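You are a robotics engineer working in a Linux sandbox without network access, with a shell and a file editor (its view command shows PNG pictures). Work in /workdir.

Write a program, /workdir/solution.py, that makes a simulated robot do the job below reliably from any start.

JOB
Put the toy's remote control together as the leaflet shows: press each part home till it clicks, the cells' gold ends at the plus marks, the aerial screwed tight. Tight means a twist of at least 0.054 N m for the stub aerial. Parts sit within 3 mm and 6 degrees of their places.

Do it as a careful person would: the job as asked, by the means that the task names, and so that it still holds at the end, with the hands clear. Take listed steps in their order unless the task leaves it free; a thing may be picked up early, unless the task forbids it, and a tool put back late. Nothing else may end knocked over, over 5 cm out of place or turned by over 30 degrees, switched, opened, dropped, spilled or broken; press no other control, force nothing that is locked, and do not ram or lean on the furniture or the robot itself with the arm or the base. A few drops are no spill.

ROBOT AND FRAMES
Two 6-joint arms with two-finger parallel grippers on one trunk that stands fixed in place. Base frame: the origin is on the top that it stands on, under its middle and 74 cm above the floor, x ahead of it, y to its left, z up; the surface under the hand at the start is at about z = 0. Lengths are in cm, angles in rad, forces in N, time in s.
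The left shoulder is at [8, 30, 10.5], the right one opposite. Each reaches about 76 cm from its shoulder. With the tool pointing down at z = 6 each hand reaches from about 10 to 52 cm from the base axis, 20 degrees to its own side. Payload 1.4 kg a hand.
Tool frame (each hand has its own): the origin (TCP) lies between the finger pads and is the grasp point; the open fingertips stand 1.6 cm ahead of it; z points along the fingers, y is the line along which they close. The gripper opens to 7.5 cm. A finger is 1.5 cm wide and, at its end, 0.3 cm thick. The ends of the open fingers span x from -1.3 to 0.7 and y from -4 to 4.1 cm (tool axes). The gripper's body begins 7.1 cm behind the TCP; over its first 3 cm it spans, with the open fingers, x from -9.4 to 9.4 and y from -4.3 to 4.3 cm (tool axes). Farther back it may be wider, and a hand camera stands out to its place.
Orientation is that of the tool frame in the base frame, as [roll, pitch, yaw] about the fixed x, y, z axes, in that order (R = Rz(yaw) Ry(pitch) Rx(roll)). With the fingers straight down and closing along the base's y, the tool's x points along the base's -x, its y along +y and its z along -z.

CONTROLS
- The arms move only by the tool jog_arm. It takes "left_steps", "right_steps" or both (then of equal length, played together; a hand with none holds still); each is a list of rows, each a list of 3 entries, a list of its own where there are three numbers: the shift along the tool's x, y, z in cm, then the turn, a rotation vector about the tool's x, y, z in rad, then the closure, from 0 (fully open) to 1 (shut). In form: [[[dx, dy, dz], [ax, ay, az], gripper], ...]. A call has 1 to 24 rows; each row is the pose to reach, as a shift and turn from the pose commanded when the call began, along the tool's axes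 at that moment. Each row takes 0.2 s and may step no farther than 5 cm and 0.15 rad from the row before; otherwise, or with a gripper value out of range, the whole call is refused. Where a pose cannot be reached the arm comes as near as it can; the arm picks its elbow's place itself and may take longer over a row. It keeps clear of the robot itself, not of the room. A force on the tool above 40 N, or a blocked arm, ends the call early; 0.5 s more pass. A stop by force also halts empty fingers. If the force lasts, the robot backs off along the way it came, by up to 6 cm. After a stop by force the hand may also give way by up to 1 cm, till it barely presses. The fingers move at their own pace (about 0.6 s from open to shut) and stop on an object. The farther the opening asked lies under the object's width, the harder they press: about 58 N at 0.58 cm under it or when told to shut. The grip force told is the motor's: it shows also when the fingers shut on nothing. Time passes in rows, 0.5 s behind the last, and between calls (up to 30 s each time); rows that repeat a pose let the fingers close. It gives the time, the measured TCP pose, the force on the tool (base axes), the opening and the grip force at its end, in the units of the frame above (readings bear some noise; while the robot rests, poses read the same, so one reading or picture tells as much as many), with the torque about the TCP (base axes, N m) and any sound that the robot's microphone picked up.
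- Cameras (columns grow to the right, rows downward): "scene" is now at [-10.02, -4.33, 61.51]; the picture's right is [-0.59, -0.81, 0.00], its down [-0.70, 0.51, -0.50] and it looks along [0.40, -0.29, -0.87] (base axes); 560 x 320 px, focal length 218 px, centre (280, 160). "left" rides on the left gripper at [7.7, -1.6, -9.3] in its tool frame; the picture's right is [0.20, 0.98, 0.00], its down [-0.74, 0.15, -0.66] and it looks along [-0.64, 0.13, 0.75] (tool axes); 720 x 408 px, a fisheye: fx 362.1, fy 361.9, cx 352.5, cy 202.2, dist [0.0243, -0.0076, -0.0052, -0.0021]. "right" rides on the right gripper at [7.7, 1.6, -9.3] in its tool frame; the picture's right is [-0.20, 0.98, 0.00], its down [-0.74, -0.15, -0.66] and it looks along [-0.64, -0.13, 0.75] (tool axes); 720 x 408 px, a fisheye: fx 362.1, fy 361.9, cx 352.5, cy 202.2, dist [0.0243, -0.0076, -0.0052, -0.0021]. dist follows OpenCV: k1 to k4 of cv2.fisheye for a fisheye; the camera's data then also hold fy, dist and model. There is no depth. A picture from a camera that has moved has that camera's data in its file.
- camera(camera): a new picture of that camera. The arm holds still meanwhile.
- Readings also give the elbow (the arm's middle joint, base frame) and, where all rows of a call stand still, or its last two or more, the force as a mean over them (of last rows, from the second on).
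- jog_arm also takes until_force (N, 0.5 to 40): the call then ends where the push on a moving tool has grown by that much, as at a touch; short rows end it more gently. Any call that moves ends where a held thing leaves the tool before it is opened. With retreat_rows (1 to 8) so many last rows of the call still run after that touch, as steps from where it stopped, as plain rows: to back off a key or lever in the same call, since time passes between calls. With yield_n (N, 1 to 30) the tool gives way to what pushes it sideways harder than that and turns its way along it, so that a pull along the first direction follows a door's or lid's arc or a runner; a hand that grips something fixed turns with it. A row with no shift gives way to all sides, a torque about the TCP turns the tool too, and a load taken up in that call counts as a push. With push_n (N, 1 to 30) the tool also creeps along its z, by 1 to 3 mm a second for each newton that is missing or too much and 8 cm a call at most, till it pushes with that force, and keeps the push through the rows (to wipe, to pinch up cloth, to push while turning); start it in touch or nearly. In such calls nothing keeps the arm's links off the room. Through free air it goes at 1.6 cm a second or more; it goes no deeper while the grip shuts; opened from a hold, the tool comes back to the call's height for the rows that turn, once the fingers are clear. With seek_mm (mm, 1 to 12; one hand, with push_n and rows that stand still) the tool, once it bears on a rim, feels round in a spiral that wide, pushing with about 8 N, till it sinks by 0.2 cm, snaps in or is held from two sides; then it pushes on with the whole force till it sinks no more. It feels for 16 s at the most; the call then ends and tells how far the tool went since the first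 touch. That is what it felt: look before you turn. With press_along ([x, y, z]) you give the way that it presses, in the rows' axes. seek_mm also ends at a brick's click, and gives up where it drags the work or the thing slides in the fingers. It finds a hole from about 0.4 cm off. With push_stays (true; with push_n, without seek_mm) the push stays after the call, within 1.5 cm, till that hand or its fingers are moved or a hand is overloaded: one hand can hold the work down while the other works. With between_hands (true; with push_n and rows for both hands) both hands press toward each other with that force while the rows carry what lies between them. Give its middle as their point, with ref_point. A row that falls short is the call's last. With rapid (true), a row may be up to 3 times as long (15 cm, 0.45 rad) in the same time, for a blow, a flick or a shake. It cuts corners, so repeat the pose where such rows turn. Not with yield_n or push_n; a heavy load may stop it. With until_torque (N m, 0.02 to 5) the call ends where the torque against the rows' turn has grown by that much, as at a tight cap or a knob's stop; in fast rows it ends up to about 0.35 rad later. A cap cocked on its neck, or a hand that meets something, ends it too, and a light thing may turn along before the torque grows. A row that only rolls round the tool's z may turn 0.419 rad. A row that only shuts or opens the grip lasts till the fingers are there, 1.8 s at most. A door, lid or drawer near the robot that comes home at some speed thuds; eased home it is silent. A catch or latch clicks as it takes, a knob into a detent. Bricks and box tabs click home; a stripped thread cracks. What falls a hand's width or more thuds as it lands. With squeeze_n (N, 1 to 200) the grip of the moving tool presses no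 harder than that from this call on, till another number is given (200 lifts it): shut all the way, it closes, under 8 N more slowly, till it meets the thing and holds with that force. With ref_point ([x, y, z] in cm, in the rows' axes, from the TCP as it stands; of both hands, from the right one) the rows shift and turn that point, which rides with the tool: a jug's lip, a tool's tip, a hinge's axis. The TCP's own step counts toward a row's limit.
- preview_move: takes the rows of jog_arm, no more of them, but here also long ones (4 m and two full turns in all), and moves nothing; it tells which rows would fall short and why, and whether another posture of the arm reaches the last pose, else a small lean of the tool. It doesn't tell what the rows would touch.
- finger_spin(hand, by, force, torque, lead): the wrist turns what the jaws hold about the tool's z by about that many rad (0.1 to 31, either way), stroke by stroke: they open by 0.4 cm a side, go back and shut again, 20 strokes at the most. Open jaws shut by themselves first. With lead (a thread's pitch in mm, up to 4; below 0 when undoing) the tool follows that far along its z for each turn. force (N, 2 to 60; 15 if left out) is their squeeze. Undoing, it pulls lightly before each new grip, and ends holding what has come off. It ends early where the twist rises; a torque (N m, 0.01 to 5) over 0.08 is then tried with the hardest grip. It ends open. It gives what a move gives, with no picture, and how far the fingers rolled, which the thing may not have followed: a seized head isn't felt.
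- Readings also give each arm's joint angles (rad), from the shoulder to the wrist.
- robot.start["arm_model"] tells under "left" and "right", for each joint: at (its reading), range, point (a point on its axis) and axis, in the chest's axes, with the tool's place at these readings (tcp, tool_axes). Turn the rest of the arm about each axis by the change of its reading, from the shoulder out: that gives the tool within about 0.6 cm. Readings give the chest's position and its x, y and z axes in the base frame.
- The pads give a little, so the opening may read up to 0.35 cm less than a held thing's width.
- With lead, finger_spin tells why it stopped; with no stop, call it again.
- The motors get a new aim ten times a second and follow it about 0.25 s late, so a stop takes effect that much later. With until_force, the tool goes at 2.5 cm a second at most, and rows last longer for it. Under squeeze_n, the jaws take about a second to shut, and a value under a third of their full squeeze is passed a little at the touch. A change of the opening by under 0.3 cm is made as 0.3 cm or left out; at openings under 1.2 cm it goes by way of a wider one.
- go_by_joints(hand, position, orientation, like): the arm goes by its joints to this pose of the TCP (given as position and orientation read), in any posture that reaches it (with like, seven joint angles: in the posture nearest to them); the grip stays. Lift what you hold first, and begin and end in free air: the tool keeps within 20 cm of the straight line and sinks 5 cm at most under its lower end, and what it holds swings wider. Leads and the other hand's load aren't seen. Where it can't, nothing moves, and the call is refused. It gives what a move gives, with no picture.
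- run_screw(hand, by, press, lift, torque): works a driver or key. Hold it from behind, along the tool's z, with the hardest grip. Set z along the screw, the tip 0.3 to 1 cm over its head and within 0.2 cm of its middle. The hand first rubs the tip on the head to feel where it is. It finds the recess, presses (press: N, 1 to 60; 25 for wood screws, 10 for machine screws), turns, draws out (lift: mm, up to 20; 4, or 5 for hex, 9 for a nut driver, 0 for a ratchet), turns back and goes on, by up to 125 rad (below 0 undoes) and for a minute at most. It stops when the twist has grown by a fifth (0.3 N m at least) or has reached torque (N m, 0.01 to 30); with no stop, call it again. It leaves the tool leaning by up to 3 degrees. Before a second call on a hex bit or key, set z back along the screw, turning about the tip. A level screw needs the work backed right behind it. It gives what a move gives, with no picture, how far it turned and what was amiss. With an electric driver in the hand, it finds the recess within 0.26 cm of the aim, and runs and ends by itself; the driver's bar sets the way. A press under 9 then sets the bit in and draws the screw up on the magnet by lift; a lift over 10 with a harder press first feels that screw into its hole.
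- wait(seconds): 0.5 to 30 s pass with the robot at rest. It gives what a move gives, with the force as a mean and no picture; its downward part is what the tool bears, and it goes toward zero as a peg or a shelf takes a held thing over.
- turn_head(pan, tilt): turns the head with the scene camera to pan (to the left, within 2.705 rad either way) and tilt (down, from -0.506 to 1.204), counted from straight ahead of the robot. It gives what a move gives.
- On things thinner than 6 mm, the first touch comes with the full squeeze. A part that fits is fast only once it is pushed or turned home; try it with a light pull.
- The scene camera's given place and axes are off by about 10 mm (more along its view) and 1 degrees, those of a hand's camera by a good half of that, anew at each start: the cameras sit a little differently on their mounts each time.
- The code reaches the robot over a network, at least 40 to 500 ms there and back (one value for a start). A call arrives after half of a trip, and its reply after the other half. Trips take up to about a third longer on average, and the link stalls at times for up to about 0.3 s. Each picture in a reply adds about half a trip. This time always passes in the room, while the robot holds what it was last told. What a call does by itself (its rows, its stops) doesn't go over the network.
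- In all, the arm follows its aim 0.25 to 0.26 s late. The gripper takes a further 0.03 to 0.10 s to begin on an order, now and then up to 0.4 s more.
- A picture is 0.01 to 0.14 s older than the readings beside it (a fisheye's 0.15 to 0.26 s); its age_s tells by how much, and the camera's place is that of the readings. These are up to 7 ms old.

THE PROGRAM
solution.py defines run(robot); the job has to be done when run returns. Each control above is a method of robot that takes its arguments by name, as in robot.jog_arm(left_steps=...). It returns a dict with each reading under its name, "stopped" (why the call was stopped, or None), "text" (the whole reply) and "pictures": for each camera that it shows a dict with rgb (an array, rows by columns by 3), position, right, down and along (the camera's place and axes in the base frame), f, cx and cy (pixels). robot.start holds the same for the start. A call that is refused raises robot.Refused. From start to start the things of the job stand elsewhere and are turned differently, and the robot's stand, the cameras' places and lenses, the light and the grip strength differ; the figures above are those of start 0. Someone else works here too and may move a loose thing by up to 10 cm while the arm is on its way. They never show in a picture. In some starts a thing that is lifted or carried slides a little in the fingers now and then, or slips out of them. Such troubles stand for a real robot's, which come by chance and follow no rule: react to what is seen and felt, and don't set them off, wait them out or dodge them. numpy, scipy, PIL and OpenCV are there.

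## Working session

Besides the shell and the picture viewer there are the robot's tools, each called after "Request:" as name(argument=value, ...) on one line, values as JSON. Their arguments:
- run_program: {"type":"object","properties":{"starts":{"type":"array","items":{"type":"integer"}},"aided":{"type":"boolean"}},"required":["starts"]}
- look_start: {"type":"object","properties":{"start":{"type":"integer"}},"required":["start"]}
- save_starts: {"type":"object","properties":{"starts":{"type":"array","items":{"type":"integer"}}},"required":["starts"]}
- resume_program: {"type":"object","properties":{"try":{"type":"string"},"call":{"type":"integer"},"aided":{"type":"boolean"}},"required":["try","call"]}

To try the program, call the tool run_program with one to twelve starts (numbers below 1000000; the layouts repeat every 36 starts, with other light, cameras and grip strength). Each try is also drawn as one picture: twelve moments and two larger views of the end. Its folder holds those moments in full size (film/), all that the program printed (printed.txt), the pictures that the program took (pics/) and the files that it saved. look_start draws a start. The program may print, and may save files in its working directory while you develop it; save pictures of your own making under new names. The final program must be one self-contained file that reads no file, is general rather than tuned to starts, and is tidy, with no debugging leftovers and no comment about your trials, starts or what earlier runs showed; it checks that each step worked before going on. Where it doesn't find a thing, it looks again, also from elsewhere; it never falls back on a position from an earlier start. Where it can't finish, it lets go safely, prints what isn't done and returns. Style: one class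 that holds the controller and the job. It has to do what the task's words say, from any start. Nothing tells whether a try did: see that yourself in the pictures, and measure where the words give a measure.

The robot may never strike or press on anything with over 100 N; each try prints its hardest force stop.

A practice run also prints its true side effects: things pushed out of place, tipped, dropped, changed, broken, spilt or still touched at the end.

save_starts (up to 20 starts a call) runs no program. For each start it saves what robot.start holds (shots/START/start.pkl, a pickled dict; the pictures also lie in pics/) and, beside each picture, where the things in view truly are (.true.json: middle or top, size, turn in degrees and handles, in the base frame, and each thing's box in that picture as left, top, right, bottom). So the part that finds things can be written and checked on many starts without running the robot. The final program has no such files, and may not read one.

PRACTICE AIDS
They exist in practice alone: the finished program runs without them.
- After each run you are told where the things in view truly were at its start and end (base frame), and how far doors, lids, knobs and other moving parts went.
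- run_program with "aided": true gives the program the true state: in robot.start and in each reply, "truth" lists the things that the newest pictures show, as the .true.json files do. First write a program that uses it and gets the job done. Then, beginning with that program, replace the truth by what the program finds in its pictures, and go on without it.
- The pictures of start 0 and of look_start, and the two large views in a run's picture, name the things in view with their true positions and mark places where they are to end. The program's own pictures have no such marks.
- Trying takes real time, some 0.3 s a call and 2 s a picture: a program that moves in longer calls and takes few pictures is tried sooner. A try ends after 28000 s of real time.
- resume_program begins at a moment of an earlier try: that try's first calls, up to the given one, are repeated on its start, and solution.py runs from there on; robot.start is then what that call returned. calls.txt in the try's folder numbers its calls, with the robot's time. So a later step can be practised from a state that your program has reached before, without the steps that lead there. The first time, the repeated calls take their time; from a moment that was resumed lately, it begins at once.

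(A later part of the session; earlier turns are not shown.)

```bash
cd /workdir && cat src/e_motion.py
```

```text
# ---------------------------------------------------------------- the controller and the job

TROUBLES = (RuntimeError, ValueError, cv2.error)


class Assembler:
    """Drives the two arms and does the job. A step that goes wrong raises RuntimeError."""

    def __init__(self, robot):
        self.robot = robot
        self.reading = robot.start
        self.random = np.random.default_rng(1)
        self.arms = {}
        for hand in HANDS:
            arm = self.arms[hand] = arm_of(robot.start["arm_model"][hand], np.array(robot.start["chest position"]))
            arm.hand, arm.closure, arm.held, arm.span, arm.caution, arm.trail = hand, 0.0, None, 0.0, 3.0, []
        self.things = [new_thing(name) for name in LARGE + SMALL]
        self.case, self.rest, self.face = self.things[:3]
        self.sightings, self.groups, self.clicked, self.plus = [], 0, False, np.zeros(2)
        self.shunned, self.busy, self.thread = [], self.arms["right"], None
        self.stand = [(flat(-2, 0), (-5, -5, 0), (5, 5, 2.5)), (flat(-2, 0), (-5, -4.2, 0), (4.2, 4.2, 70))]
        self.fences = [(flat(*arm.points[0, :2]), (-3.3, -10, 0), (3.3, 10, 6.4)) for arm in self.arms.values()]
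        self.fences += [(T, np.add(low, 0.8), np.subtract(high, 0.8)) for T, low, high in self.stand]
        self.stand += [(flat(*arm.points[0, :2]), (-3.3, -width, 0), (3.3, width, height))
                       for arm in self.arms.values() for width, height in ((10, 0.35), (3.3, 5))]
        self.room = []

    # ------------------------------------------------------------ where the arms are

    def other(self, arm):
        return self.arms[HANDS[1 - HANDS.index(arm.hand)]]

    def joints(self, arm):
        """The true joint angles as far as they are known: the readings and the fitted offsets."""
        return backward(arm, shifted(tool_of(self.reading, arm.hand), arm.shift)) + arm.bias

    def tool(self, arm):
        return forward(arm, self.joints(arm))

    def opening(self, arm):
        return self.reading[arm.hand + "_opening"]

    def remote(self):
        """The case and what has been fitted to it."""
        return [self.case] + [t for t in self.things if t.seated is not None]

    def boxes(self, skip=()):
        """Boxes around the things that lie about; till the aerial is found, it may stand anywhere.

        While a part is astray, each solid of the remote has a box of its own.
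        """
        boxes, fine = [], any(t.astray for t in self.things)
        for t in self.things:
            if t.pose is not None and t.holder is None and not any(t is s for s in skip):
                apart = fine and (t is self.case or t.seated is not None)
                boxes += [(t.pose, *bounds([s])) for s in t.kind.solids] if apart else [(t.pose, t.kind.low, t.kind.high)]
        unknown = any(t.name == "aerial" and t.pose is None for t in self.things)
        return boxes + [(flat(0, 0), (-99, -99, -9), (99, 99, 7))] * unknown

    def may_lie(self, spots):
        """Tells for each spot whether it is on the table and not taken up by the robot or the leaflet."""
        below = spots * (1, 1, 0) - 5 * EZ
        return (box_gaps(self.room, below) > -2) & (box_gaps([column(*box) for box in self.stand], below) > 0)

    def balls(self, arm, joints, opening=None):
        """Centres and radii of balls around the links and the gripper's body."""
        body, _ = hand_balls(arm.hand, self.opening(arm) if opening is None else opening)
        links, tools = arm_balls(arm, joints)
        return np.concatenate([links, carry_all(tools, body[:, :3])], -2), np.r_[arm.radii, body[:, 3]]

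    def clearance(self, arm, joints, opening=None, skip=(), load=True, partner=True):
        """Three gaps for each posture: of the whole arm from the room, of the fingers and load from the parts, and of
        the hand from the fences that the robot keeps around itself, which go by the joints' readings."""
        opening = self.opening(arm) if opening is None else opening
        joints = np.where(np.isnan(joints), arm.home, joints)
        centres, radii = self.balls(arm, joints, opening)
        body, tips = hand_balls(arm.hand, opening)
        gripper = np.vstack([body[4:], tips[::3]])
        as_read = carry_all(forward(arm, joints - arm.bias), gripper[:, :3]) - arm.shift
        fenced = (box_gaps(self.fences, as_read) - gripper[:, 3]).min(1)
        if load and arm.held is not None:
            part = arm.held.kind
            grid = lattice(np.eye(3), (part.high - part.low) / 2, (4, 1, 1)) + part.middle
            tips = np.vstack([tips, np.c_[carry(arm.held.in_tool, grid), np.zeros(len(grid))]])
        ends = carry_all(forward(arm, joints), tips[:, :3])
        boxes = self.boxes(skip) + self.stand
        moving, sizes = np.concatenate([centres, ends], 1), np.r_[radii, tips[:, 3]]
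        hand, upper = len(arm.radii), np.flatnonzero(arm.links < 2)
        gaps = [(box_gaps(self.room, moving) - sizes).min(1) - arm.caution,
                (np.minimum(box_gaps(boxes, centres[:, 3:]), centres[:, 3:, 2]) - radii[3:]).min(1),
                ball_gaps(moving[:, hand:], sizes[hand:], centres[:, upper], radii[upper]) + 0.3,
                (centres[:, hand - 1, :2] - arm.points[0, :2]) @ (1, 1j) * np.exp(-1j * joints[:, 0]) - 6]
        other = self.other(arm)
        others, other_radii = self.balls(other, self.joints(other))
        if partner:
            other_tips = hand_balls(other.hand, self.opening(other))[1][::3]
            others = np.vstack([others, carry(self.tool(other), other_tips[:, :3])])
            gaps.append(ball_gaps(moving, sizes, others, np.r_[other_radii, other_tips[:, 3]]) - 2.5 - other.caution)
        else:
            gaps.append(ball_gaps(moving, sizes, other.points[1] + np.outer((-1.5, 4, 9), EZ), np.full(3, 7.5)))
        near = (np.minimum(box_gaps(boxes, ends), ends[..., 2] + (len(skip) > 0) * 9) - tips[:, 3]).min(1)
        return np.real(gaps).min(0), near - arm.caution, np.minimum(fenced, gaps[2])

    # ------------------------------------------------------------ moving

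    def call(self, control, **arguments):
        try:
            reply = getattr(self.robot, control)(**arguments)
        except self.robot.Refused as refusal:
            raise RuntimeError(f"{control} was refused: {refusal}") from None
        if "left_position" in reply:
            self.reading = reply
        self.clicked |= "snap" in reply["text"] or "click" in reply["text"]
        return reply

    def steps(self, arm, rows):
        return {arm.hand + "_steps": [[row[:3].tolist(), row[3:].tolist(), arm.closure] for row in rows]}

    def empty(self, arm):
        return self.opening(arm) < arm.span / 2

    def jog(self, arm, rows, must_reach=False, **options):
        """Plays rows of twists along the tool's axes; tells whether they ran to their end."""
        reply = self.call("jog_arm", **self.steps(arm, rows), **options)
        self.busy, short = arm, "out of reach" in reply["text"]
        for hand in self.arms.values():
            if hand.held is not None and hand.closure == 1 and (self.empty(hand) or "left the tool" in str(reply["stopped"])):
                raise RuntimeError(f"the {hand.held.name} has slipped out")
        if short and must_reach:
            raise RuntimeError("a pose is out of reach")
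        return not (short or reply["stopped"])

    def play(self, arm, path, stride=3.5, **options):
        """Follows a dense path of true joint angles that begins where the arm is."""
        poses = forward(arm, path - arm.bias)
        start, rows = poses[0], paced(poses, stride)
        while rows:
            if not self.jog(arm, [offset(start, row) for row in rows[:24]], **options):
                return False
            start, rows = rows[:24][-1], rows[24:]
        return True

    def move(self, arm, goal, stride=2.0, within=0.25, **options):
        """Moves the tool straight to a pose and corrects what the readings show it has missed."""
        for _ in range(4):
            miss = offset(self.tool(arm), goal)
            count = int(max(np.linalg.norm(miss[:3]), 20 * np.linalg.norm(miss[3:]))) + 1
            path = backward(arm, glide(self.tool(arm), goal, count))
            if leeway(arm, path).min() < -0.01:
                raise RuntimeError("a pose is out of reach")
            if not self.play(arm, np.vstack([self.joints(arm), path]), stride, **options):
                return False
            miss = offset(self.tool(arm), goal)
            if np.linalg.norm(miss[:3]) < within and np.linalg.norm(miss[3:]) < 0.03:
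                break
        return True

    def rise(self, arm, height, back=False):
        """Lifts the tool or draws it back by up to that much, as far as the arm reaches."""
        for _ in range(2):
            start = self.tool(arm)
            lifts = glide(start, within_reach(arm, withdrawn(start, height, back)), 12)
            count = int(np.cumprod(leeway(arm, backward(arm, lifts)) > 0).sum())
            if not count or self.move(arm, lifts[count - 1], within=0.6):
                return

    def route(self, arm, goal, margin):
        """A joint path to the goal that keeps clear, found among the arm's latest postures and random ones."""
        start = self.joints(arm)
        needs = [min(gaps.min() - 0.3, most) for gaps, most in zip(self.clearance(arm, np.array([start, goal])), margin)]

        def free(postures):
            return np.all([gaps >= need for gaps, need in zip(self.clearance(arm, postures), needs)], 0)

        def between(a, b):
            return np.linspace(a, b, int(np.max(abs(b - a) * (25, 25, 20, 12, 12, 8))) + 3)

        if free(between(start, goal)).all():
            return between(start, goal)
        shares = np.clip(self.random.uniform(-0.3, 1.3, (400, 1)), 0, 1)
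        scatter = self.random.normal(size=(400, 6)) * self.random.uniform(0.1, 1, (400, 1)) * (0.4, 0.5, 0.5, 0.4, 0.2, 0.6)
        nodes = start + shares * (goal - start) + scatter
        nodes = np.vstack(arm.trail + [nodes[(leeway(arm, nodes) > 0.04) & (nodes[:, 2] > 0.7)]])
        nodes = np.vstack([start, goal, nodes[free(nodes)][:80]])
        costs = np.linalg.norm((nodes[:, None] - nodes) * (1, 1, 1, 0.6, 0.6, 0.3), axis=2) + 0.1
        checked = {}
        for _ in range(400):
            before = dijkstra(costs, indices=1, return_predecessors=True)[1]
            if before[0] < 0:
                break
            legs = [(0, before[0])]
            while legs[-1][1] != 1:
                legs.append((legs[-1][1], before[legs[-1][1]]))
            for a, b in legs:
                if (a, b) not in checked:
                    checked[a, b] = free(between(nodes[a], nodes[b])).all()
                if not checked[a, b]:
                    costs[a, b] = costs[b, a] = 0
                    break
            else:
                return np.vstack([between(nodes[a], nodes[b]) for a, b in legs])
        return None

    def way(self, arm, goal):
        path = self.route(arm, goal, (3.0, 2.5, 3.2))
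        return self.route(arm, goal, (1.2, 1.0, 1.5)) if path is None else path

    def go(self, arm, goal):
        """Takes the arm through free air to true joint angles."""
        for _ in range(3):
            path = self.way(arm, goal)
            if path is not None and self.play(arm, path):
                arm.trail = (list(path[::-4]) + arm.trail)[:20]
                return
            self.rise(arm, 2)
        raise RuntimeError(f"the {arm.hand} arm finds no way")

    def make_room(self, arm, postures):
        """Folds the other arm away if it stands near any of these postures."""
        other = self.other(arm)
        centres, radii = self.balls(arm, np.asarray(postures))
        centres, radii = centres.reshape(-1, 3), np.tile(radii, len(centres))
        if other.held is not None or ball_gaps(*self.balls(other, self.joints(other)), centres, radii) > 9:
            return
        parks = np.array([(yaw, swing, bend, 1.0, PI / 2, 0) for yaw in np.arange(-1.4, 1.5, 0.2)
                          for swing, bend in ((-0.7, 2.1), (-0.3, 1.7), (0.0, 1.6))])
        room, near, _ = self.clearance(other, parks)
        gaps = np.minimum(ball_gaps(*self.balls(other, parks), centres, radii), 16)
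        self.go(other, parks[np.argmax(gaps + 6 * np.minimum(room, 3) + 6 * np.minimum(near, 3) - 2 * abs(parks[:, 0]))])

    def travel(self, arm, goal):
        joints = backward(arm, goal)
        if leeway(arm, joints) < 0:
            raise RuntimeError("a pose is out of reach")
        self.make_room(arm, np.linspace(self.joints(arm), joints, 4))
        self.go(arm, joints)

    def set_opening(self, arm, opening):
        arm.closure = float(np.clip(1 - opening / 7.5, 0, 1))
        return self.jog(arm, [np.zeros(6)])

    def grip(self, arm, force):
        arm.closure = 1.0
        self.jog(arm, [np.zeros(6)], squeeze_n=force)
        self.jog(arm, [np.zeros(6)] * 2)
        arm.span = self.opening(arm)
```

```bash
cd /workdir && cat src/f_look.py src/g_plan.py
```

```text
    # ------------------------------------------------------------ looking with the hands

    def calibrate_camera(self, arm):
        """Finds where the camera sits on its hand from the outline of the open fingers."""
        picture = self.call("camera", camera=arm.hand)["pictures"][arm.hand]
        arm.white = table_colour(picture)
        given = inverse(camera_of(picture)) @ tool_of(self.reading, arm.hand)
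        shot = develop(picture, arm.white, None)
        shot.hidden[335:] = True
        fingers = finger_solids(self.opening(arm))
        _, guess = search(shot, fingers, [DARK], given, lattice(np.eye(3), (1.2, 1.2, 1.6), (6, 6, 4)), count=600)
        result = fit([(shot, fingers, [])], guess, belief(given, [0.5, 0.5, 0.6] + [0.012] * 3), (10, 7, 5, 3, 2, 1.5))
        arm.mount = inverse(result.pose)
        if result.quality < 0.55 and len(self.shunned) < 4:
            raise RuntimeError(f"the {arm.hand} fingers can't be made out")

    def snap(self, arm):
        """A new picture; its floor is set to the height of the thing in view once the fingers have felt that."""
        picture = self.call("camera", camera=arm.hand)["pictures"][arm.hand]
        shot = develop(picture, arm.white, self.tool(arm) @ arm.mount)
        shot.arm, shot.joints, shot.floor = arm, self.joints(arm) - arm.bias, None
        shot.fingers = finger_solids(self.opening(arm)), inverse(arm.mount)
        shot.hidden = paint(shot, *shot.fingers)
        shot.hidden[392:] = True
        shot.hidden[345:, :290] = shot.hidden[345:, 420:] = True
        return shot

    def solids(self, thing):
        """A thing's solids; the case's include what sits fast in it."""
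        if thing is not self.case:
            return thing.kind.solids
        return sum([moved(t.seated, t.kind.solids) for t in self.things if t.fast], thing.kind.solids)

    def masked(self, shot, thing):
        """The shot without what may hide a thing: its neighbours, parts loose in the case and the part in the fingers."""
        view = inverse(shot.camera)
        hidden = shot.hidden.copy()
        for t in self.things:
            if t is thing or t.pose is None or t.fast or t is self.rest or t is self.case:
                continue
            vague = t.seated is not None or t.tumbled and thing is self.case
            if t is shot.arm.held:
                hidden |= paint(shot, t.kind.solids, inverse(shot.arm.mount) @ t.in_tool, 1)
            elif t.holder is None and t.kind is not thing.kind and (t.trust > SURE or vague):
                hidden |= paint(shot, t.kind.solids, view @ t.pose, 9 if vague else 1)
        return Rec(**dict(vars(shot), hidden=hidden))

    def beyond(self, thing, spot):
        """How far a spot lies outside a thing, as seen from above."""
        if thing.pose is None or thing.holder is not None:
            return np.inf
        return box_gaps([column(thing.pose, thing.kind.low, thing.kind.high)], np.array([(*spot[:2], 0)]))[0]

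    def support(self, thing, spot):
        """The height at which a thing lies at a spot. It is not firm when astray, nor is a cell at the rest's edge."""
        gap = np.inf if thing.name in LARGE else self.beyond(self.rest, spot)
        perched = thing.name == "cell" and -0.8 < gap < 2.9
        raised = 0.45 if perched else (gap < 0) * (1.5 if thing.name == "board" else REST_TOP)
        if thing.astray and self.beyond(self.case, spot) < 1.5:
            raised = 2.65 if self.face.fast and self.beyond(self.face, spot) < 0.3 else 1.5
        return Rec(height=thing.kind.stand + raised, raised=raised > 0, firm=not (perched or thing.astray))

    def lying_belief(self, shot, thing, T):
        """A thing that lies firm lies flat, as far as the arm's own pose is known."""
        world = shot.camera @ T
        support = self.support(thing, world[:2, 3])
        height = world[2, 3] if thing.astray else support.height if shot.floor is None else shot.floor
        level = flat(*world[:2, 3], height, yaw_of(world))
        J = np.kron(np.eye(2), level[:3, :3].T) @ sensitivity(shot.arm, shot.joints + shot.arm.bias, world[:3, 3])
        own = [3, 3, 0.15, 0.01, 0.01, 0.5] if support.firm else [3, 3, 0.15, 0.01, 0.15, 0.5]
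        if thing.astray:
            own[2:5] = 0.8, 0.2, 0.2
        if shot.floor is not None:
            J[2], own[2] = 0, 0.02
        spread = J @ shot.arm.spread @ J.T + np.diag(np.square(own))
        return Rec(pose=inverse(shot.camera) @ level, information=np.linalg.inv(spread), rise=np.sqrt(spread[2, 2]))

    def remote_in(self, shot):
        return [(self.solids(self.case), inverse(shot.camera) @ self.case.pose)]

    def rate(self, shot, thing, T, prior, spans=(6, 4, 2.5, 1.5), others=()):
        """Fits a thing's edges, beginning at T in the camera's frame, and rates the fit by edges and colours."""
        solids = self.solids(thing)
        result = fit([(shot, solids, others)], T, prior, spans)
        probes = probes_of(solids, result.pose, 2000, others)
        result.score = likeness(shot, probes, thing.kind.colours, result.pose[None], 0.05)[0]
        result.merit = result.score + result.quality if result.count > 15 else 0.0
        result.trust = result.merit * result.count / (result.count + 15)
        return result

    def examine(self, shot, thing, guess, reach, turn):
        """The best fit of a thing that lies within reach and turn of a guessed pose."""
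        solids, colours, period = self.solids(thing), thing.kind.colours, thing.kind.period
        view = inverse(shot.camera)
        T = view @ guess
        others = self.remote_in(shot) if thing.astray else []
        results = [self.rate(shot, thing, T, self.lying_belief(shot, thing, T), others=others)] if turn < 1 else []
        if results and results[0].quality > 0.72 and results[0].score > 0.5:
            return results[0]
        axes = np.c_[view[:3, :2], unit(T[:3, 3]) / abs(view[:3, 2] @ unit(T[:3, 3]))]
        rise = self.lying_belief(shot, thing, T).rise
        size = (thing.kind.high - thing.kind.low)[:2].max()
        step = 0.09 if size > 10 else 0.26
        count = int(min(turn, period / 2) / step)
        _, T = search(shot, solids, colours, T, lattice(axes, (reach, reach, 0), (6, 6, 0)), np.arange(-count, count + 1) * step)
        if thing.astray:
            results.append(self.rate(shot, thing, T, self.lying_belief(shot, thing, T), others=others))
        for flip in (0, PI) if count * step > 2 and size > 4 else (0,):
            shifts = lattice(axes, (reach / 5, reach / 5, 1.5 * rise), (4, 4, 2 if rise > 0.3 else 0))
            _, fine = search(shot, solids, colours, T @ flat(0, 0, 0, flip), shifts,
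                             np.array([0, -1, 1]) * step / 3 if period else (0,), 500)
            results.append(self.rate(shot, thing, fine, self.lying_belief(shot, thing, fine), others=others))
        return max(results, key=lambda result: result.merit)

    def rivals(self, shot, thing, T):
        """The other small things that are taken to lie where this one would, at that pose in the camera's frame."""
        middle, twins = carry(shot.camera @ T, thing.kind.middle), max(1.4, np.linalg.norm(T[:3, 3]) / 12)
        others = [t for t in self.things[len(LARGE):] if t is not thing and t.pose is not None and t.holder is None]
        gaps = [np.linalg.norm((carry(t.pose, t.kind.middle) - middle)[:2]) for t in others]
        return [t for t, gap in zip(others, gaps) if thing.name not in LARGE and (
            gap < twins if upright(t.name) == upright(thing.name) else gap < 1.4 and t.seated is None)]

    def plausible(self, shot, thing, T):
        """Tells whether a thing can lie at that pose in the camera's frame; astray, it must not be a bit of the remote."""
        middle = carry(shot.camera @ T, thing.kind.middle)
        if not self.may_lie(middle[None])[0]:
            return False
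        if not thing.astray:
            return not (thing.tumbled and thing.handled and self.beyond(self.case, middle) < -0.3)
        points = carry(T, probes_of(thing.kind.solids, T, 300).points)
        rows, columns, _ = look_up(shot, project(shot.lens, points))
        own = sum(shot.odds[colour, rows, columns] for colour in thing.kind.colours)
        alike = [NAVY, PALE, DARK, STEEL] if thing.kind.colours == [DARK] else thing.kind.colours
        behind = np.isin(cast(self.remote_in(shot), unit(points))[1], alike)
        borne = any(self.beyond(t, middle) < thing.kind.high[0] + 0.5 for t in self.things if t is not thing)
        return borne and 0.3 < middle[2] < 8 and (thing.name in LARGE or own @ behind < 0.65 * own.sum())

    def candidates(self, shot, thing, reach, turn, anywhere):
        """The good fits of a thing near where it was last seen, else anywhere in the picture."""
        def good(result):
            clear = result.quality > 0.45 and result.score > 0.25 and result.merit > 0.9
            if not (clear or result.quality > 0.62 and result.count > 200):
                return False
            return self.plausible(shot, thing, result.pose) and not any(
                upright(t.name) == upright(thing.name) or t.trust > result.trust for t in self.rivals(shot, thing, result.pose))

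        view, results = self.masked(shot, thing), []
        if thing.tumbled and thing.pose is not None:
            height = max(self.support(thing, thing.pose[:2, 3]).height, thing.astray * thing.pose[2, 3])
            guess = flat(*thing.pose[:2, 3], height, yaw_of(thing.pose))
            results = [self.examine(view, thing, guess, *scope) for scope in ((1.0, 0.2), (reach, PI))]
        elif thing.pose is not None:
            results = [self.examine(view, thing, thing.pose, reach, turn if thing.trust else PI)]
        results = [result for result in results if good(result)]
        if anywhere and not any(result.merit > 1.2 for result in results):
            reach = 0.6 + (thing.kind.high - thing.kind.low).max() / 4
            others = [self.examine(view, thing, guess, reach, PI) for guess in self.patches(view, thing)[:4]]
            least = max([result.merit + 0.15 for result in results], default=1.05)
            results += [result for result in others if good(result) and result.merit > least and result.quality > 0.5]
        return results

    def locate(self, shot, thing, reach=1.5, turn=0.2, anywhere=False):
        """Finds a thing in a picture and notes its pose; for one that has tumbled, each way of lying is tried."""
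        known = thing.name, thing.astray
        names = [name for name in KINDS if upright(name) == upright(thing.name)]
        if thing.astray or thing.tumbled and thing.handled:
            self.locate(shot, self.case)
        forms = [(name, astray) for name in names for astray in (False, True) if thing.handled or not astray]
        found = []
        for name, astray in forms if thing.tumbled else [known]:
            reshape(thing, name, astray)
            for result in self.candidates(shot, thing, reach, turn, anywhere):
                inside = thing.tumbled and self.beyond(self.case, (shot.camera @ result.pose)[:2, 3]) < 0
                found.append((result.merit - 0.2 * (astray != inside) - 0.05 * (name != known[0]), (name, astray), result))
        _, form, best = max(found, key=lambda entry: entry[0], default=(0, known, None))
        reshape(thing, *form)
        if best is not None:
            if thing.name == "face cover" and self.end_for_end(shot, best.pose):
                turned = best.pose @ flat(0, 0, 0, PI)
                best = self.rate(self.masked(shot, thing), thing, turned, self.lying_belief(shot, thing, turned))
            self.note(shot, thing, best)
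        return best

    def blocked(self, shot, boxes):
        """The pixels that show the robot or one of the boxes."""
        view = inverse(shot.camera)
        mask = paint(shot, [box_solid(*box) for box in boxes + self.stand], view, 0)
        for arm in self.arms.values():
            centres, radii = self.balls(arm, self.joints(arm))
            own = arm is getattr(shot, "arm", None)
            for centre, radius in list(zip(carry(view, centres), radii))[:(arm.links < 2).sum() if own else None]:
                if centre[2] > radius:
                    size = radius * shot.lens.focal[0] / (centre[2] if shot.lens.dist is None else np.linalg.norm(centre))
                    mask |= np.linalg.norm(pixel_grid(shot.lens) - project(shot.lens, centre), axis=2) < 0.85 * size
        return mask

    def patches(self, shot, thing):
        """Poses at the patches of a thing's colours and about its size, the likeliest first.

        The outlines of the robot and the leaflet are known only roughly, so patches are taken with and without them.
        """
        extent = thing.kind.high - thing.kind.low
        blocked = self.blocked(shot, self.room[:2])
        core = distance_transform_edt(blocked) > 22
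        hidden = shot.hidden
        if thing is not self.case and not thing.astray and self.case.pose is not None:
            hidden = hidden | paint(shot, *self.remote_in(shot)[0], 3)
        found = []
        for mask, doubt in ((hidden | blocked, 0), (hidden, 0.4)):
            for pixels in blobs(Rec(odds=shot.odds, hidden=mask), thing.kind.colours, 40):
                middle = thing.kind.low[2] + 0.45 * extent[2]
                spot = on_plane(shot.lens, shot.camera, pixels.mean(0), middle + thing.kind.stand)
                spot = on_plane(shot.lens, shot.camera, pixels.mean(0), middle + self.support(thing, spot).height)
                distance = np.linalg.norm(spot - shot.camera[:3, 3])
                share = len(pixels) * (distance / shot.lens.focal[0]) ** 2 / (extent[0] * extent[1])
                away = 0 if thing.pose is None else np.linalg.norm(spot[:2] - thing.pose[:2, 3])
                free = self.may_lie(spot[None])[0] and core[tuple(pixels.T[::-1])].mean() < 0.5
                fresh = all(np.linalg.norm(guess[:2, 3] - spot[:2]) > 0.7 for _, guess in found)
                if 0.25 < share < 3.5 and distance < 55 and away < 22 and free and fresh:
                    found.append((abs(np.log(share)) + away / 8 + doubt, flat(*spot[:2], self.support(thing, spot).height)))
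        return [guess for _, guess in sorted(found, key=lambda entry: entry[0])]

    def has_moved(self, thing, seen, variances):
        turn = wrap(yaw_of(seen) - yaw_of(thing.pose), thing.kind.period) if thing.name in LARGE else 0
        shift = np.linalg.norm(seen[:2, 3] - thing.pose[:2, 3])
        return shift > 0.8 + 2 * np.sqrt(variances[:2].sum()) or abs(turn) > 0.03 + 3 * np.sqrt(variances[5])

    def note(self, shot, thing, result):
        """Takes a sighting into the things' poses and into the arm's calibration."""
        arm = shot.arm
        seen = shot.camera @ result.pose
        J = sensitivity(arm, shot.joints + arm.bias, seen[:3, 3])
        if thing.group is None or self.has_moved(thing, seen, np.diag(J @ arm.spread @ J.T)):
            self.groups += 1
            thing.group, thing.trust = self.groups, 0.0
        for rival in self.rivals(shot, thing, result.pose):
            rival.pose = rival.group = None
        support = self.support(thing, seen[:2, 3])
        if result.quality > 0.55 and support.firm and not thing.tumbled and shot.floor is None and arm.held is None:
            noise = np.linalg.inv(result.information + 1e-3 * np.eye(6)) * 4 + np.diag([0.1 ** 2] * 3 + [0.006 ** 2] * 3)
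            self.sightings = self.sightings[:48] + self.sightings[48:][-40:] + [Rec(
                hand=arm.hand, joints=shot.joints, in_tool=arm.mount @ result.pose, height=support.height,
                group=thing.group, information=np.linalg.inv(noise))]
            solve_errors(self.arms, self.sightings)
            shot.camera = forward(arm, shot.joints + arm.bias) @ arm.mount
        self.put(thing, shot.camera @ result.pose)
        thing.trust = max(thing.trust, result.trust)
        if thing is self.case:
            self.read_marks(shot, result.pose)

    def read_marks(self, shot, T):
        """Adds up, for each cell's bay, how much redder its end towards the aerial is than the other."""
        spots = np.array([[(x + way, CELL_ROW, 0.27) for way in (1, -1)] for x in (2.81, -2.81)])
        patches = spots[:, :, None] + lattice(np.eye(3), (0.2, 0.2, 0), (1, 1, 0))
        rows, columns, shown = look_up(shot, project(shot.lens, carry(T, patches)))
        self.plus += (shot.odds[RED, rows, columns] * shown).mean(2) @ (1, -1)

    def end_for_end(self, shot, T):
        """Tells whether the face cover's arrows and its hole for the aerial show at the other end than in that pose."""
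        marks = np.array([(6.83, 0, 1.44), (5.28, 0, 1.44), (2.92, 0, 1.44), (-4.1, 1.18, 1.44), (-4.1, -1.18, 1.44)])
        rows, columns, shown = look_up(shot, project(shot.lens, carry(T, np.array([marks, marks * (-1, -1, 1)]))))
        here, there = ((1 - shot.odds[ORANGE, rows, columns]) * shown).sum(1)
        return there > here + 0.5

    def put(self, thing, T):
        thing.pose = T
        if thing is self.case:
            for part in self.things:
                if part.seated is not None:
                    part.pose = T @ part.seated

    def viewpoints(self, arm, point, distance, headings, leans):
        """Tool poses from which the camera has the point just beyond the fingertips."""
        sight = arm.mount[:3, :3] @ unit((0, -0.22, 1))
        bearing = np.arctan2(*(point - arm.points[0])[1::-1])
        poses = []
        for heading, lean in zip(headings, leans):
            turn = rotation(bearing * EZ) @ rotation((lean[0], -lean[1], 0)) @ rotation(heading * EZ) @ DOWN
            poses.append(pose(point - turn @ (sight * distance + arm.mount[:3, 3]), turn))
        return np.array(poses)

    def vantage(self, arm, point, distance=20, heading=0.0, lean=(0.0, 0.1)):
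        """The clear pose for a look at the point that is nearest to the one asked, or None."""
        options = np.array([(h, side, ahead) for h in np.arange(-1.8, 1.9, 0.45) for side in (0, -0.3, 0.3, -0.6, 0.6)
                            for ahead in (-0.7, -0.5, -0.3, -0.1, 0.1, 0.3, 0.5, 0.75)])
        poses = self.viewpoints(arm, point, distance, options[:, 0], options[:, 1:])
        joints = backward(arm, poses)
        room, near, fenced = self.clearance(arm, joints, partner=self.other(arm).held is not None)
        costs = 0.4 * abs(options[:, 0] - heading) + abs(options[:, 1:] - lean).sum(1) + 0.3 * np.maximum(3 - room, 0)
        costs[(leeway(arm, joints) < 0.05) | (room < 1.5) | (near < 1.5) | (fenced < 2.5)] = np.inf
        return poses[costs.argmin()] if np.isfinite(costs.min()) else None

    def measure_held(self, shot, loose=False):
        """Fits the pose of the part in the fingers, which is near its anchor unless it has slid."""
        arm = shot.arm
        part, view = arm.held, inverse(arm.mount)
        axes = view[:3, :3]
        T = view @ part.in_tool
        if not loose:
            pitch = 0.03 if part.kind.high[0] > 2 else 0.008
            prior = belief(view @ part.anchor, [0.15, 0.06, 0.02, 0.008, pitch, 0.012], axes)
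            return self.rate(shot, part, T, prior, (4, 2.5, 1.5), self.remote_in(shot))
        if part.kind.high[0] > 2:
            shifts, sigmas = lattice(axes, (1.0, 0.1, 0.9), (8, 1, 6)), [0.5, 0.08, 0.5, 0.02, 0.2, 0.02]
        else:
            shifts, sigmas = lattice(axes, (0, 0.1, 0.8), (0, 1, 8)), [0.15, 0.08, 0.25, 0.02, 0.06, 0.02]
        _, guess = search(shot, part.kind.solids, part.kind.colours, T, shifts)
        return self.rate(shot, part, guess, belief(T, sigmas, axes), (8, 6, 4, 2.5, 1.5))

    # ------------------------------------------------------------ planning

    def awkwardness(self, arm, tools, opening, skip, lift=4.5, back=False):
        """What it costs to come to each tool pose, from above or along the fingers; infinite where that can't be done.

        Poses like those in which the present step has gone wrong cost more. The fingers may brush what lies beside a
        part that is astray.
        """
        stack = np.stack([withdrawn(tools, distance, back) for distance in (0, lift / 3, lift)])
        joints = backward(arm, stack)
        slack = leeway(arm, joints).min(0)
        costs = np.where(slack > 0.03, 4 * np.maximum(0.2 - slack, 0), np.inf)
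        able = np.isfinite(costs)
        if able.any():
            room, near, fenced = [gaps.reshape(3, -1).min(0) for gaps in self.clearance(
                arm, joints[:, able].reshape(-1, 6), opening, skip, load=False, partner=False)]
            least = -0.6 if any(t.astray for t in skip) else 0.08
            crowding = 0.5 * np.maximum(3.2 - room, 0) ** 2 + 2.5 * np.maximum(2 - fenced, 0)
            crowding += 2 * np.maximum(0.6 - near, 0) + 12 * np.maximum(-near, 0)
            costs[able] += np.where((room > 0.7) & (near > least) & (fenced > -1), crowding, np.inf)
        for hand, tool in self.shunned:
            costs += (hand == arm.hand) * np.exp(-(((tools - tool) / (0.6, 0.6, 0.6, 10)) ** 2).sum((1, 2)))
        return costs

    def pick_options(self, thing):
        """For each arm and hold: the cost of taking a thing where it lies, the opening and the tool's pose on it.

        The more often the step has gone wrong, the more of the choice is left to chance.
        """
        holds = GRASPS[thing.name]
        wide, narrow = np.minimum(holds[0].width + np.array([holds[0].spare, 0.75]), 7.5)
        support = self.support(thing, thing.pose[:2, 3])
        skip = [thing, self.rest] if support.raised else [thing]
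        styles = [(wide, 0, 0, 0), (narrow, 0, 0, 0.4), (narrow, 0.7, 0, 3), (narrow, -0.7, 0, 3)]
        if thing.astray:
            styles += [(narrow, slant, lift, 0.5 + 3 * lift) for slant in (0, 0.3, -0.3) for lift in (0, 0.2)]
        costs, openings, approaches = [], [], []
        for opening, slant, lift, extra in styles:
            sink = 0.15 * (thing.name == "cell" and not support.firm)
            tools = shifted(np.array([slanted(hold, slant, opening) for hold in holds]), (lift - sink) * EZ)
            extra = extra + self.random.uniform(0, 0.6 * len(self.shunned), len(tools))
            costs.append([self.awkwardness(arm, thing.pose @ tools, opening, skip, thing.kind.lift, not support.raised)
                          + extra for arm in self.arms.values()])
            openings.append(opening)
            approaches.append(tools)
        best = np.argmin(costs, 0)
        return Rec(costs=np.min(costs, 0) + [hold.cost for hold in holds], openings=np.array(openings)[best],
                   approaches=np.array(approaches)[best, np.arange(len(holds))])

    def place_costs(self, thing, goals, skip=(), suits=None):
        """For each goal, arm and hold: the cost of setting a thing there; suits rates the tool poses for an arm."""
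        holds = GRASPS[thing.name]
        tools = (np.asarray(goals)[:, None] @ np.array([hold.tool for hold in holds])).reshape(-1, 4, 4)
        costs = []
        for arm in self.arms.values():
            extra = suits(arm, tools) if suits else np.zeros(len(tools))
            able = np.isfinite(extra)
            extra[able] += self.awkwardness(arm, tools[able], holds[0].width + 0.6, [thing, *skip])
            costs.append(extra.reshape(len(goals), -1))
        return np.stack(costs, 1)

    def plan(self, thing, picks, places):
        """The cheapest way to take a thing straight to one of the goals that the costs of places are for."""
        totals = picks.costs + places
        goal, arm, hold = np.unravel_index(totals.argmin(), totals.shape)
        return Rec(arm=self.arms[HANDS[arm]], hold=GRASPS[thing.name][hold], goal=goal, cost=totals.min(),
                   pick=(arm, hold), opening=picks.openings[arm, hold], approach=picks.approaches[arm, hold])

    def allowed(self, thing, plan):
        """Close to the robot itself, asks it whether the arm may come to the planned hold."""
        arm, back = plan.arm, not self.support(thing, thing.pose[:2, 3]).raised
        joints = backward(arm, np.array([withdrawn(thing.pose @ plan.approach, distance, back)
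                                         for distance in (thing.kind.lift, 2.2, -0.2)]))
        if self.clearance(arm, joints, plan.opening)[2].min() > 4:
            return True
        self.set_opening(arm, plan.opening)
        self.make_room(arm, np.linspace(self.joints(arm), joints[0], 4))
        path = self.way(arm, joints[0])
        if path is None:
            return False
        poses = forward(arm, np.vstack([path[np.linspace(0, len(path) - 1, 16).astype(int)], joints[1:]]) - arm.bias)
        reply = self.call("preview_move", **self.steps(arm, [offset(poses[0], row) for row in poses[1:]]))
        return "every row is in reach" in reply["text"]

    def free_spots(self, thing, near=(24, 0), margin=2.5):
        """Spots on the bare table, the best first, each as the poses in which the thing has room there."""
        grid = lattice(np.eye(3), (14, 44, 0), (7, 22, 0)) + (26, 0, 0)
        poses = np.array([[flat(x, y, thing.kind.stand, yaw) for yaw in ROUND] for x, y, _ in grid])
        body = lattice(np.eye(3), (thing.kind.high - thing.kind.low) / 2, (4, 1, 0)) + thing.kind.middle
        points = carry_all(poses, body) * (1, 1, 0)
        gaps = box_gaps([column(*box) for box in self.boxes([thing]) + self.room + self.stand], points).min(-1)
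        costs = np.linalg.norm(grid[:, :2] - near, axis=1) + 2 * np.maximum(margin + 3 - gaps.max(1), 0)
        return [poses[k][gaps[k] > margin] for k in np.argsort(costs) if gaps[k].max() > margin]

    def relay(self, thing, picks, onward):
        """The best plan for setting a thing down where a hand can take it on; onward are the costs from there."""
        plans, tried = [], []
        for poses in self.free_spots(thing):
            if len(tried) == 14 or plans and plans[0].cost < 0.4 * len(tried) + 2 + picks.costs.min():
                break
            if all(np.linalg.norm(poses[0][:2, 3] - spot) > 5 for spot in tried):
                tried.append(poses[0][:2, 3])
                there = self.place_costs(thing, poses)
                further = (there + onward + [hold.cost for hold in GRASPS[thing.name]]).min((1, 2))
                plan = self.plan(thing, picks, there + np.minimum(further, 20)[:, None, None])
                plan.spot = poses[plan.goal]
                plans = sorted(plans + [plan], key=lambda p: p.cost)
        if not plans or not np.isfinite(plans[0].cost):
            raise RuntimeError(f"no hand can take the {thing.name}")
        return plans[0]

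    def choose(self, thing, places, patience):
        """The plan for the next pick: straight to a goal, or else to a spot on the table."""
        picks = self.pick_options(thing)
        for _ in range(25):
            plan = self.plan(thing, picks, places)
            plan.spot = None
            if plan.cost >= places.min() + patience or not self.support(thing, thing.pose[:2, 3]).firm:
                plan = self.relay(thing, picks, places.min(0))
            self.trace("plan", (thing.name, plan.arm.hand, plan.cost, places.min(), None if plan.spot is None else plan.spot[:2, 3]))
            if self.allowed(thing, plan):
                return plan
            picks.costs[plan.pick] = np.inf
        raise RuntimeError(f"no hand may take the {thing.name}")

    def fetch(self, thing, goals, skip=(), suits=None, extra=0.0):
        """Takes a thing so that it can be brought to one of the goals, by way of the table if need be."""
        name, places = thing.name, self.place_costs(thing, goals, skip, suits) + np.reshape(extra, (-1, 1, 1))
        if not np.isfinite(places.min()):
            raise RuntimeError(f"no hand reaches the place for the {name}")
        for patience in (2.5, 5, 50, 50):
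            plan = self.choose(thing, places, patience)
            self.pick(thing, plan)
            if plan.spot is None:
                return plan
            self.set_down(plan.arm, plan.spot)
            self.find(thing)
            if thing.name != name:
                break
        raise RuntimeError(f"the {name} can't be taken to its place")
```

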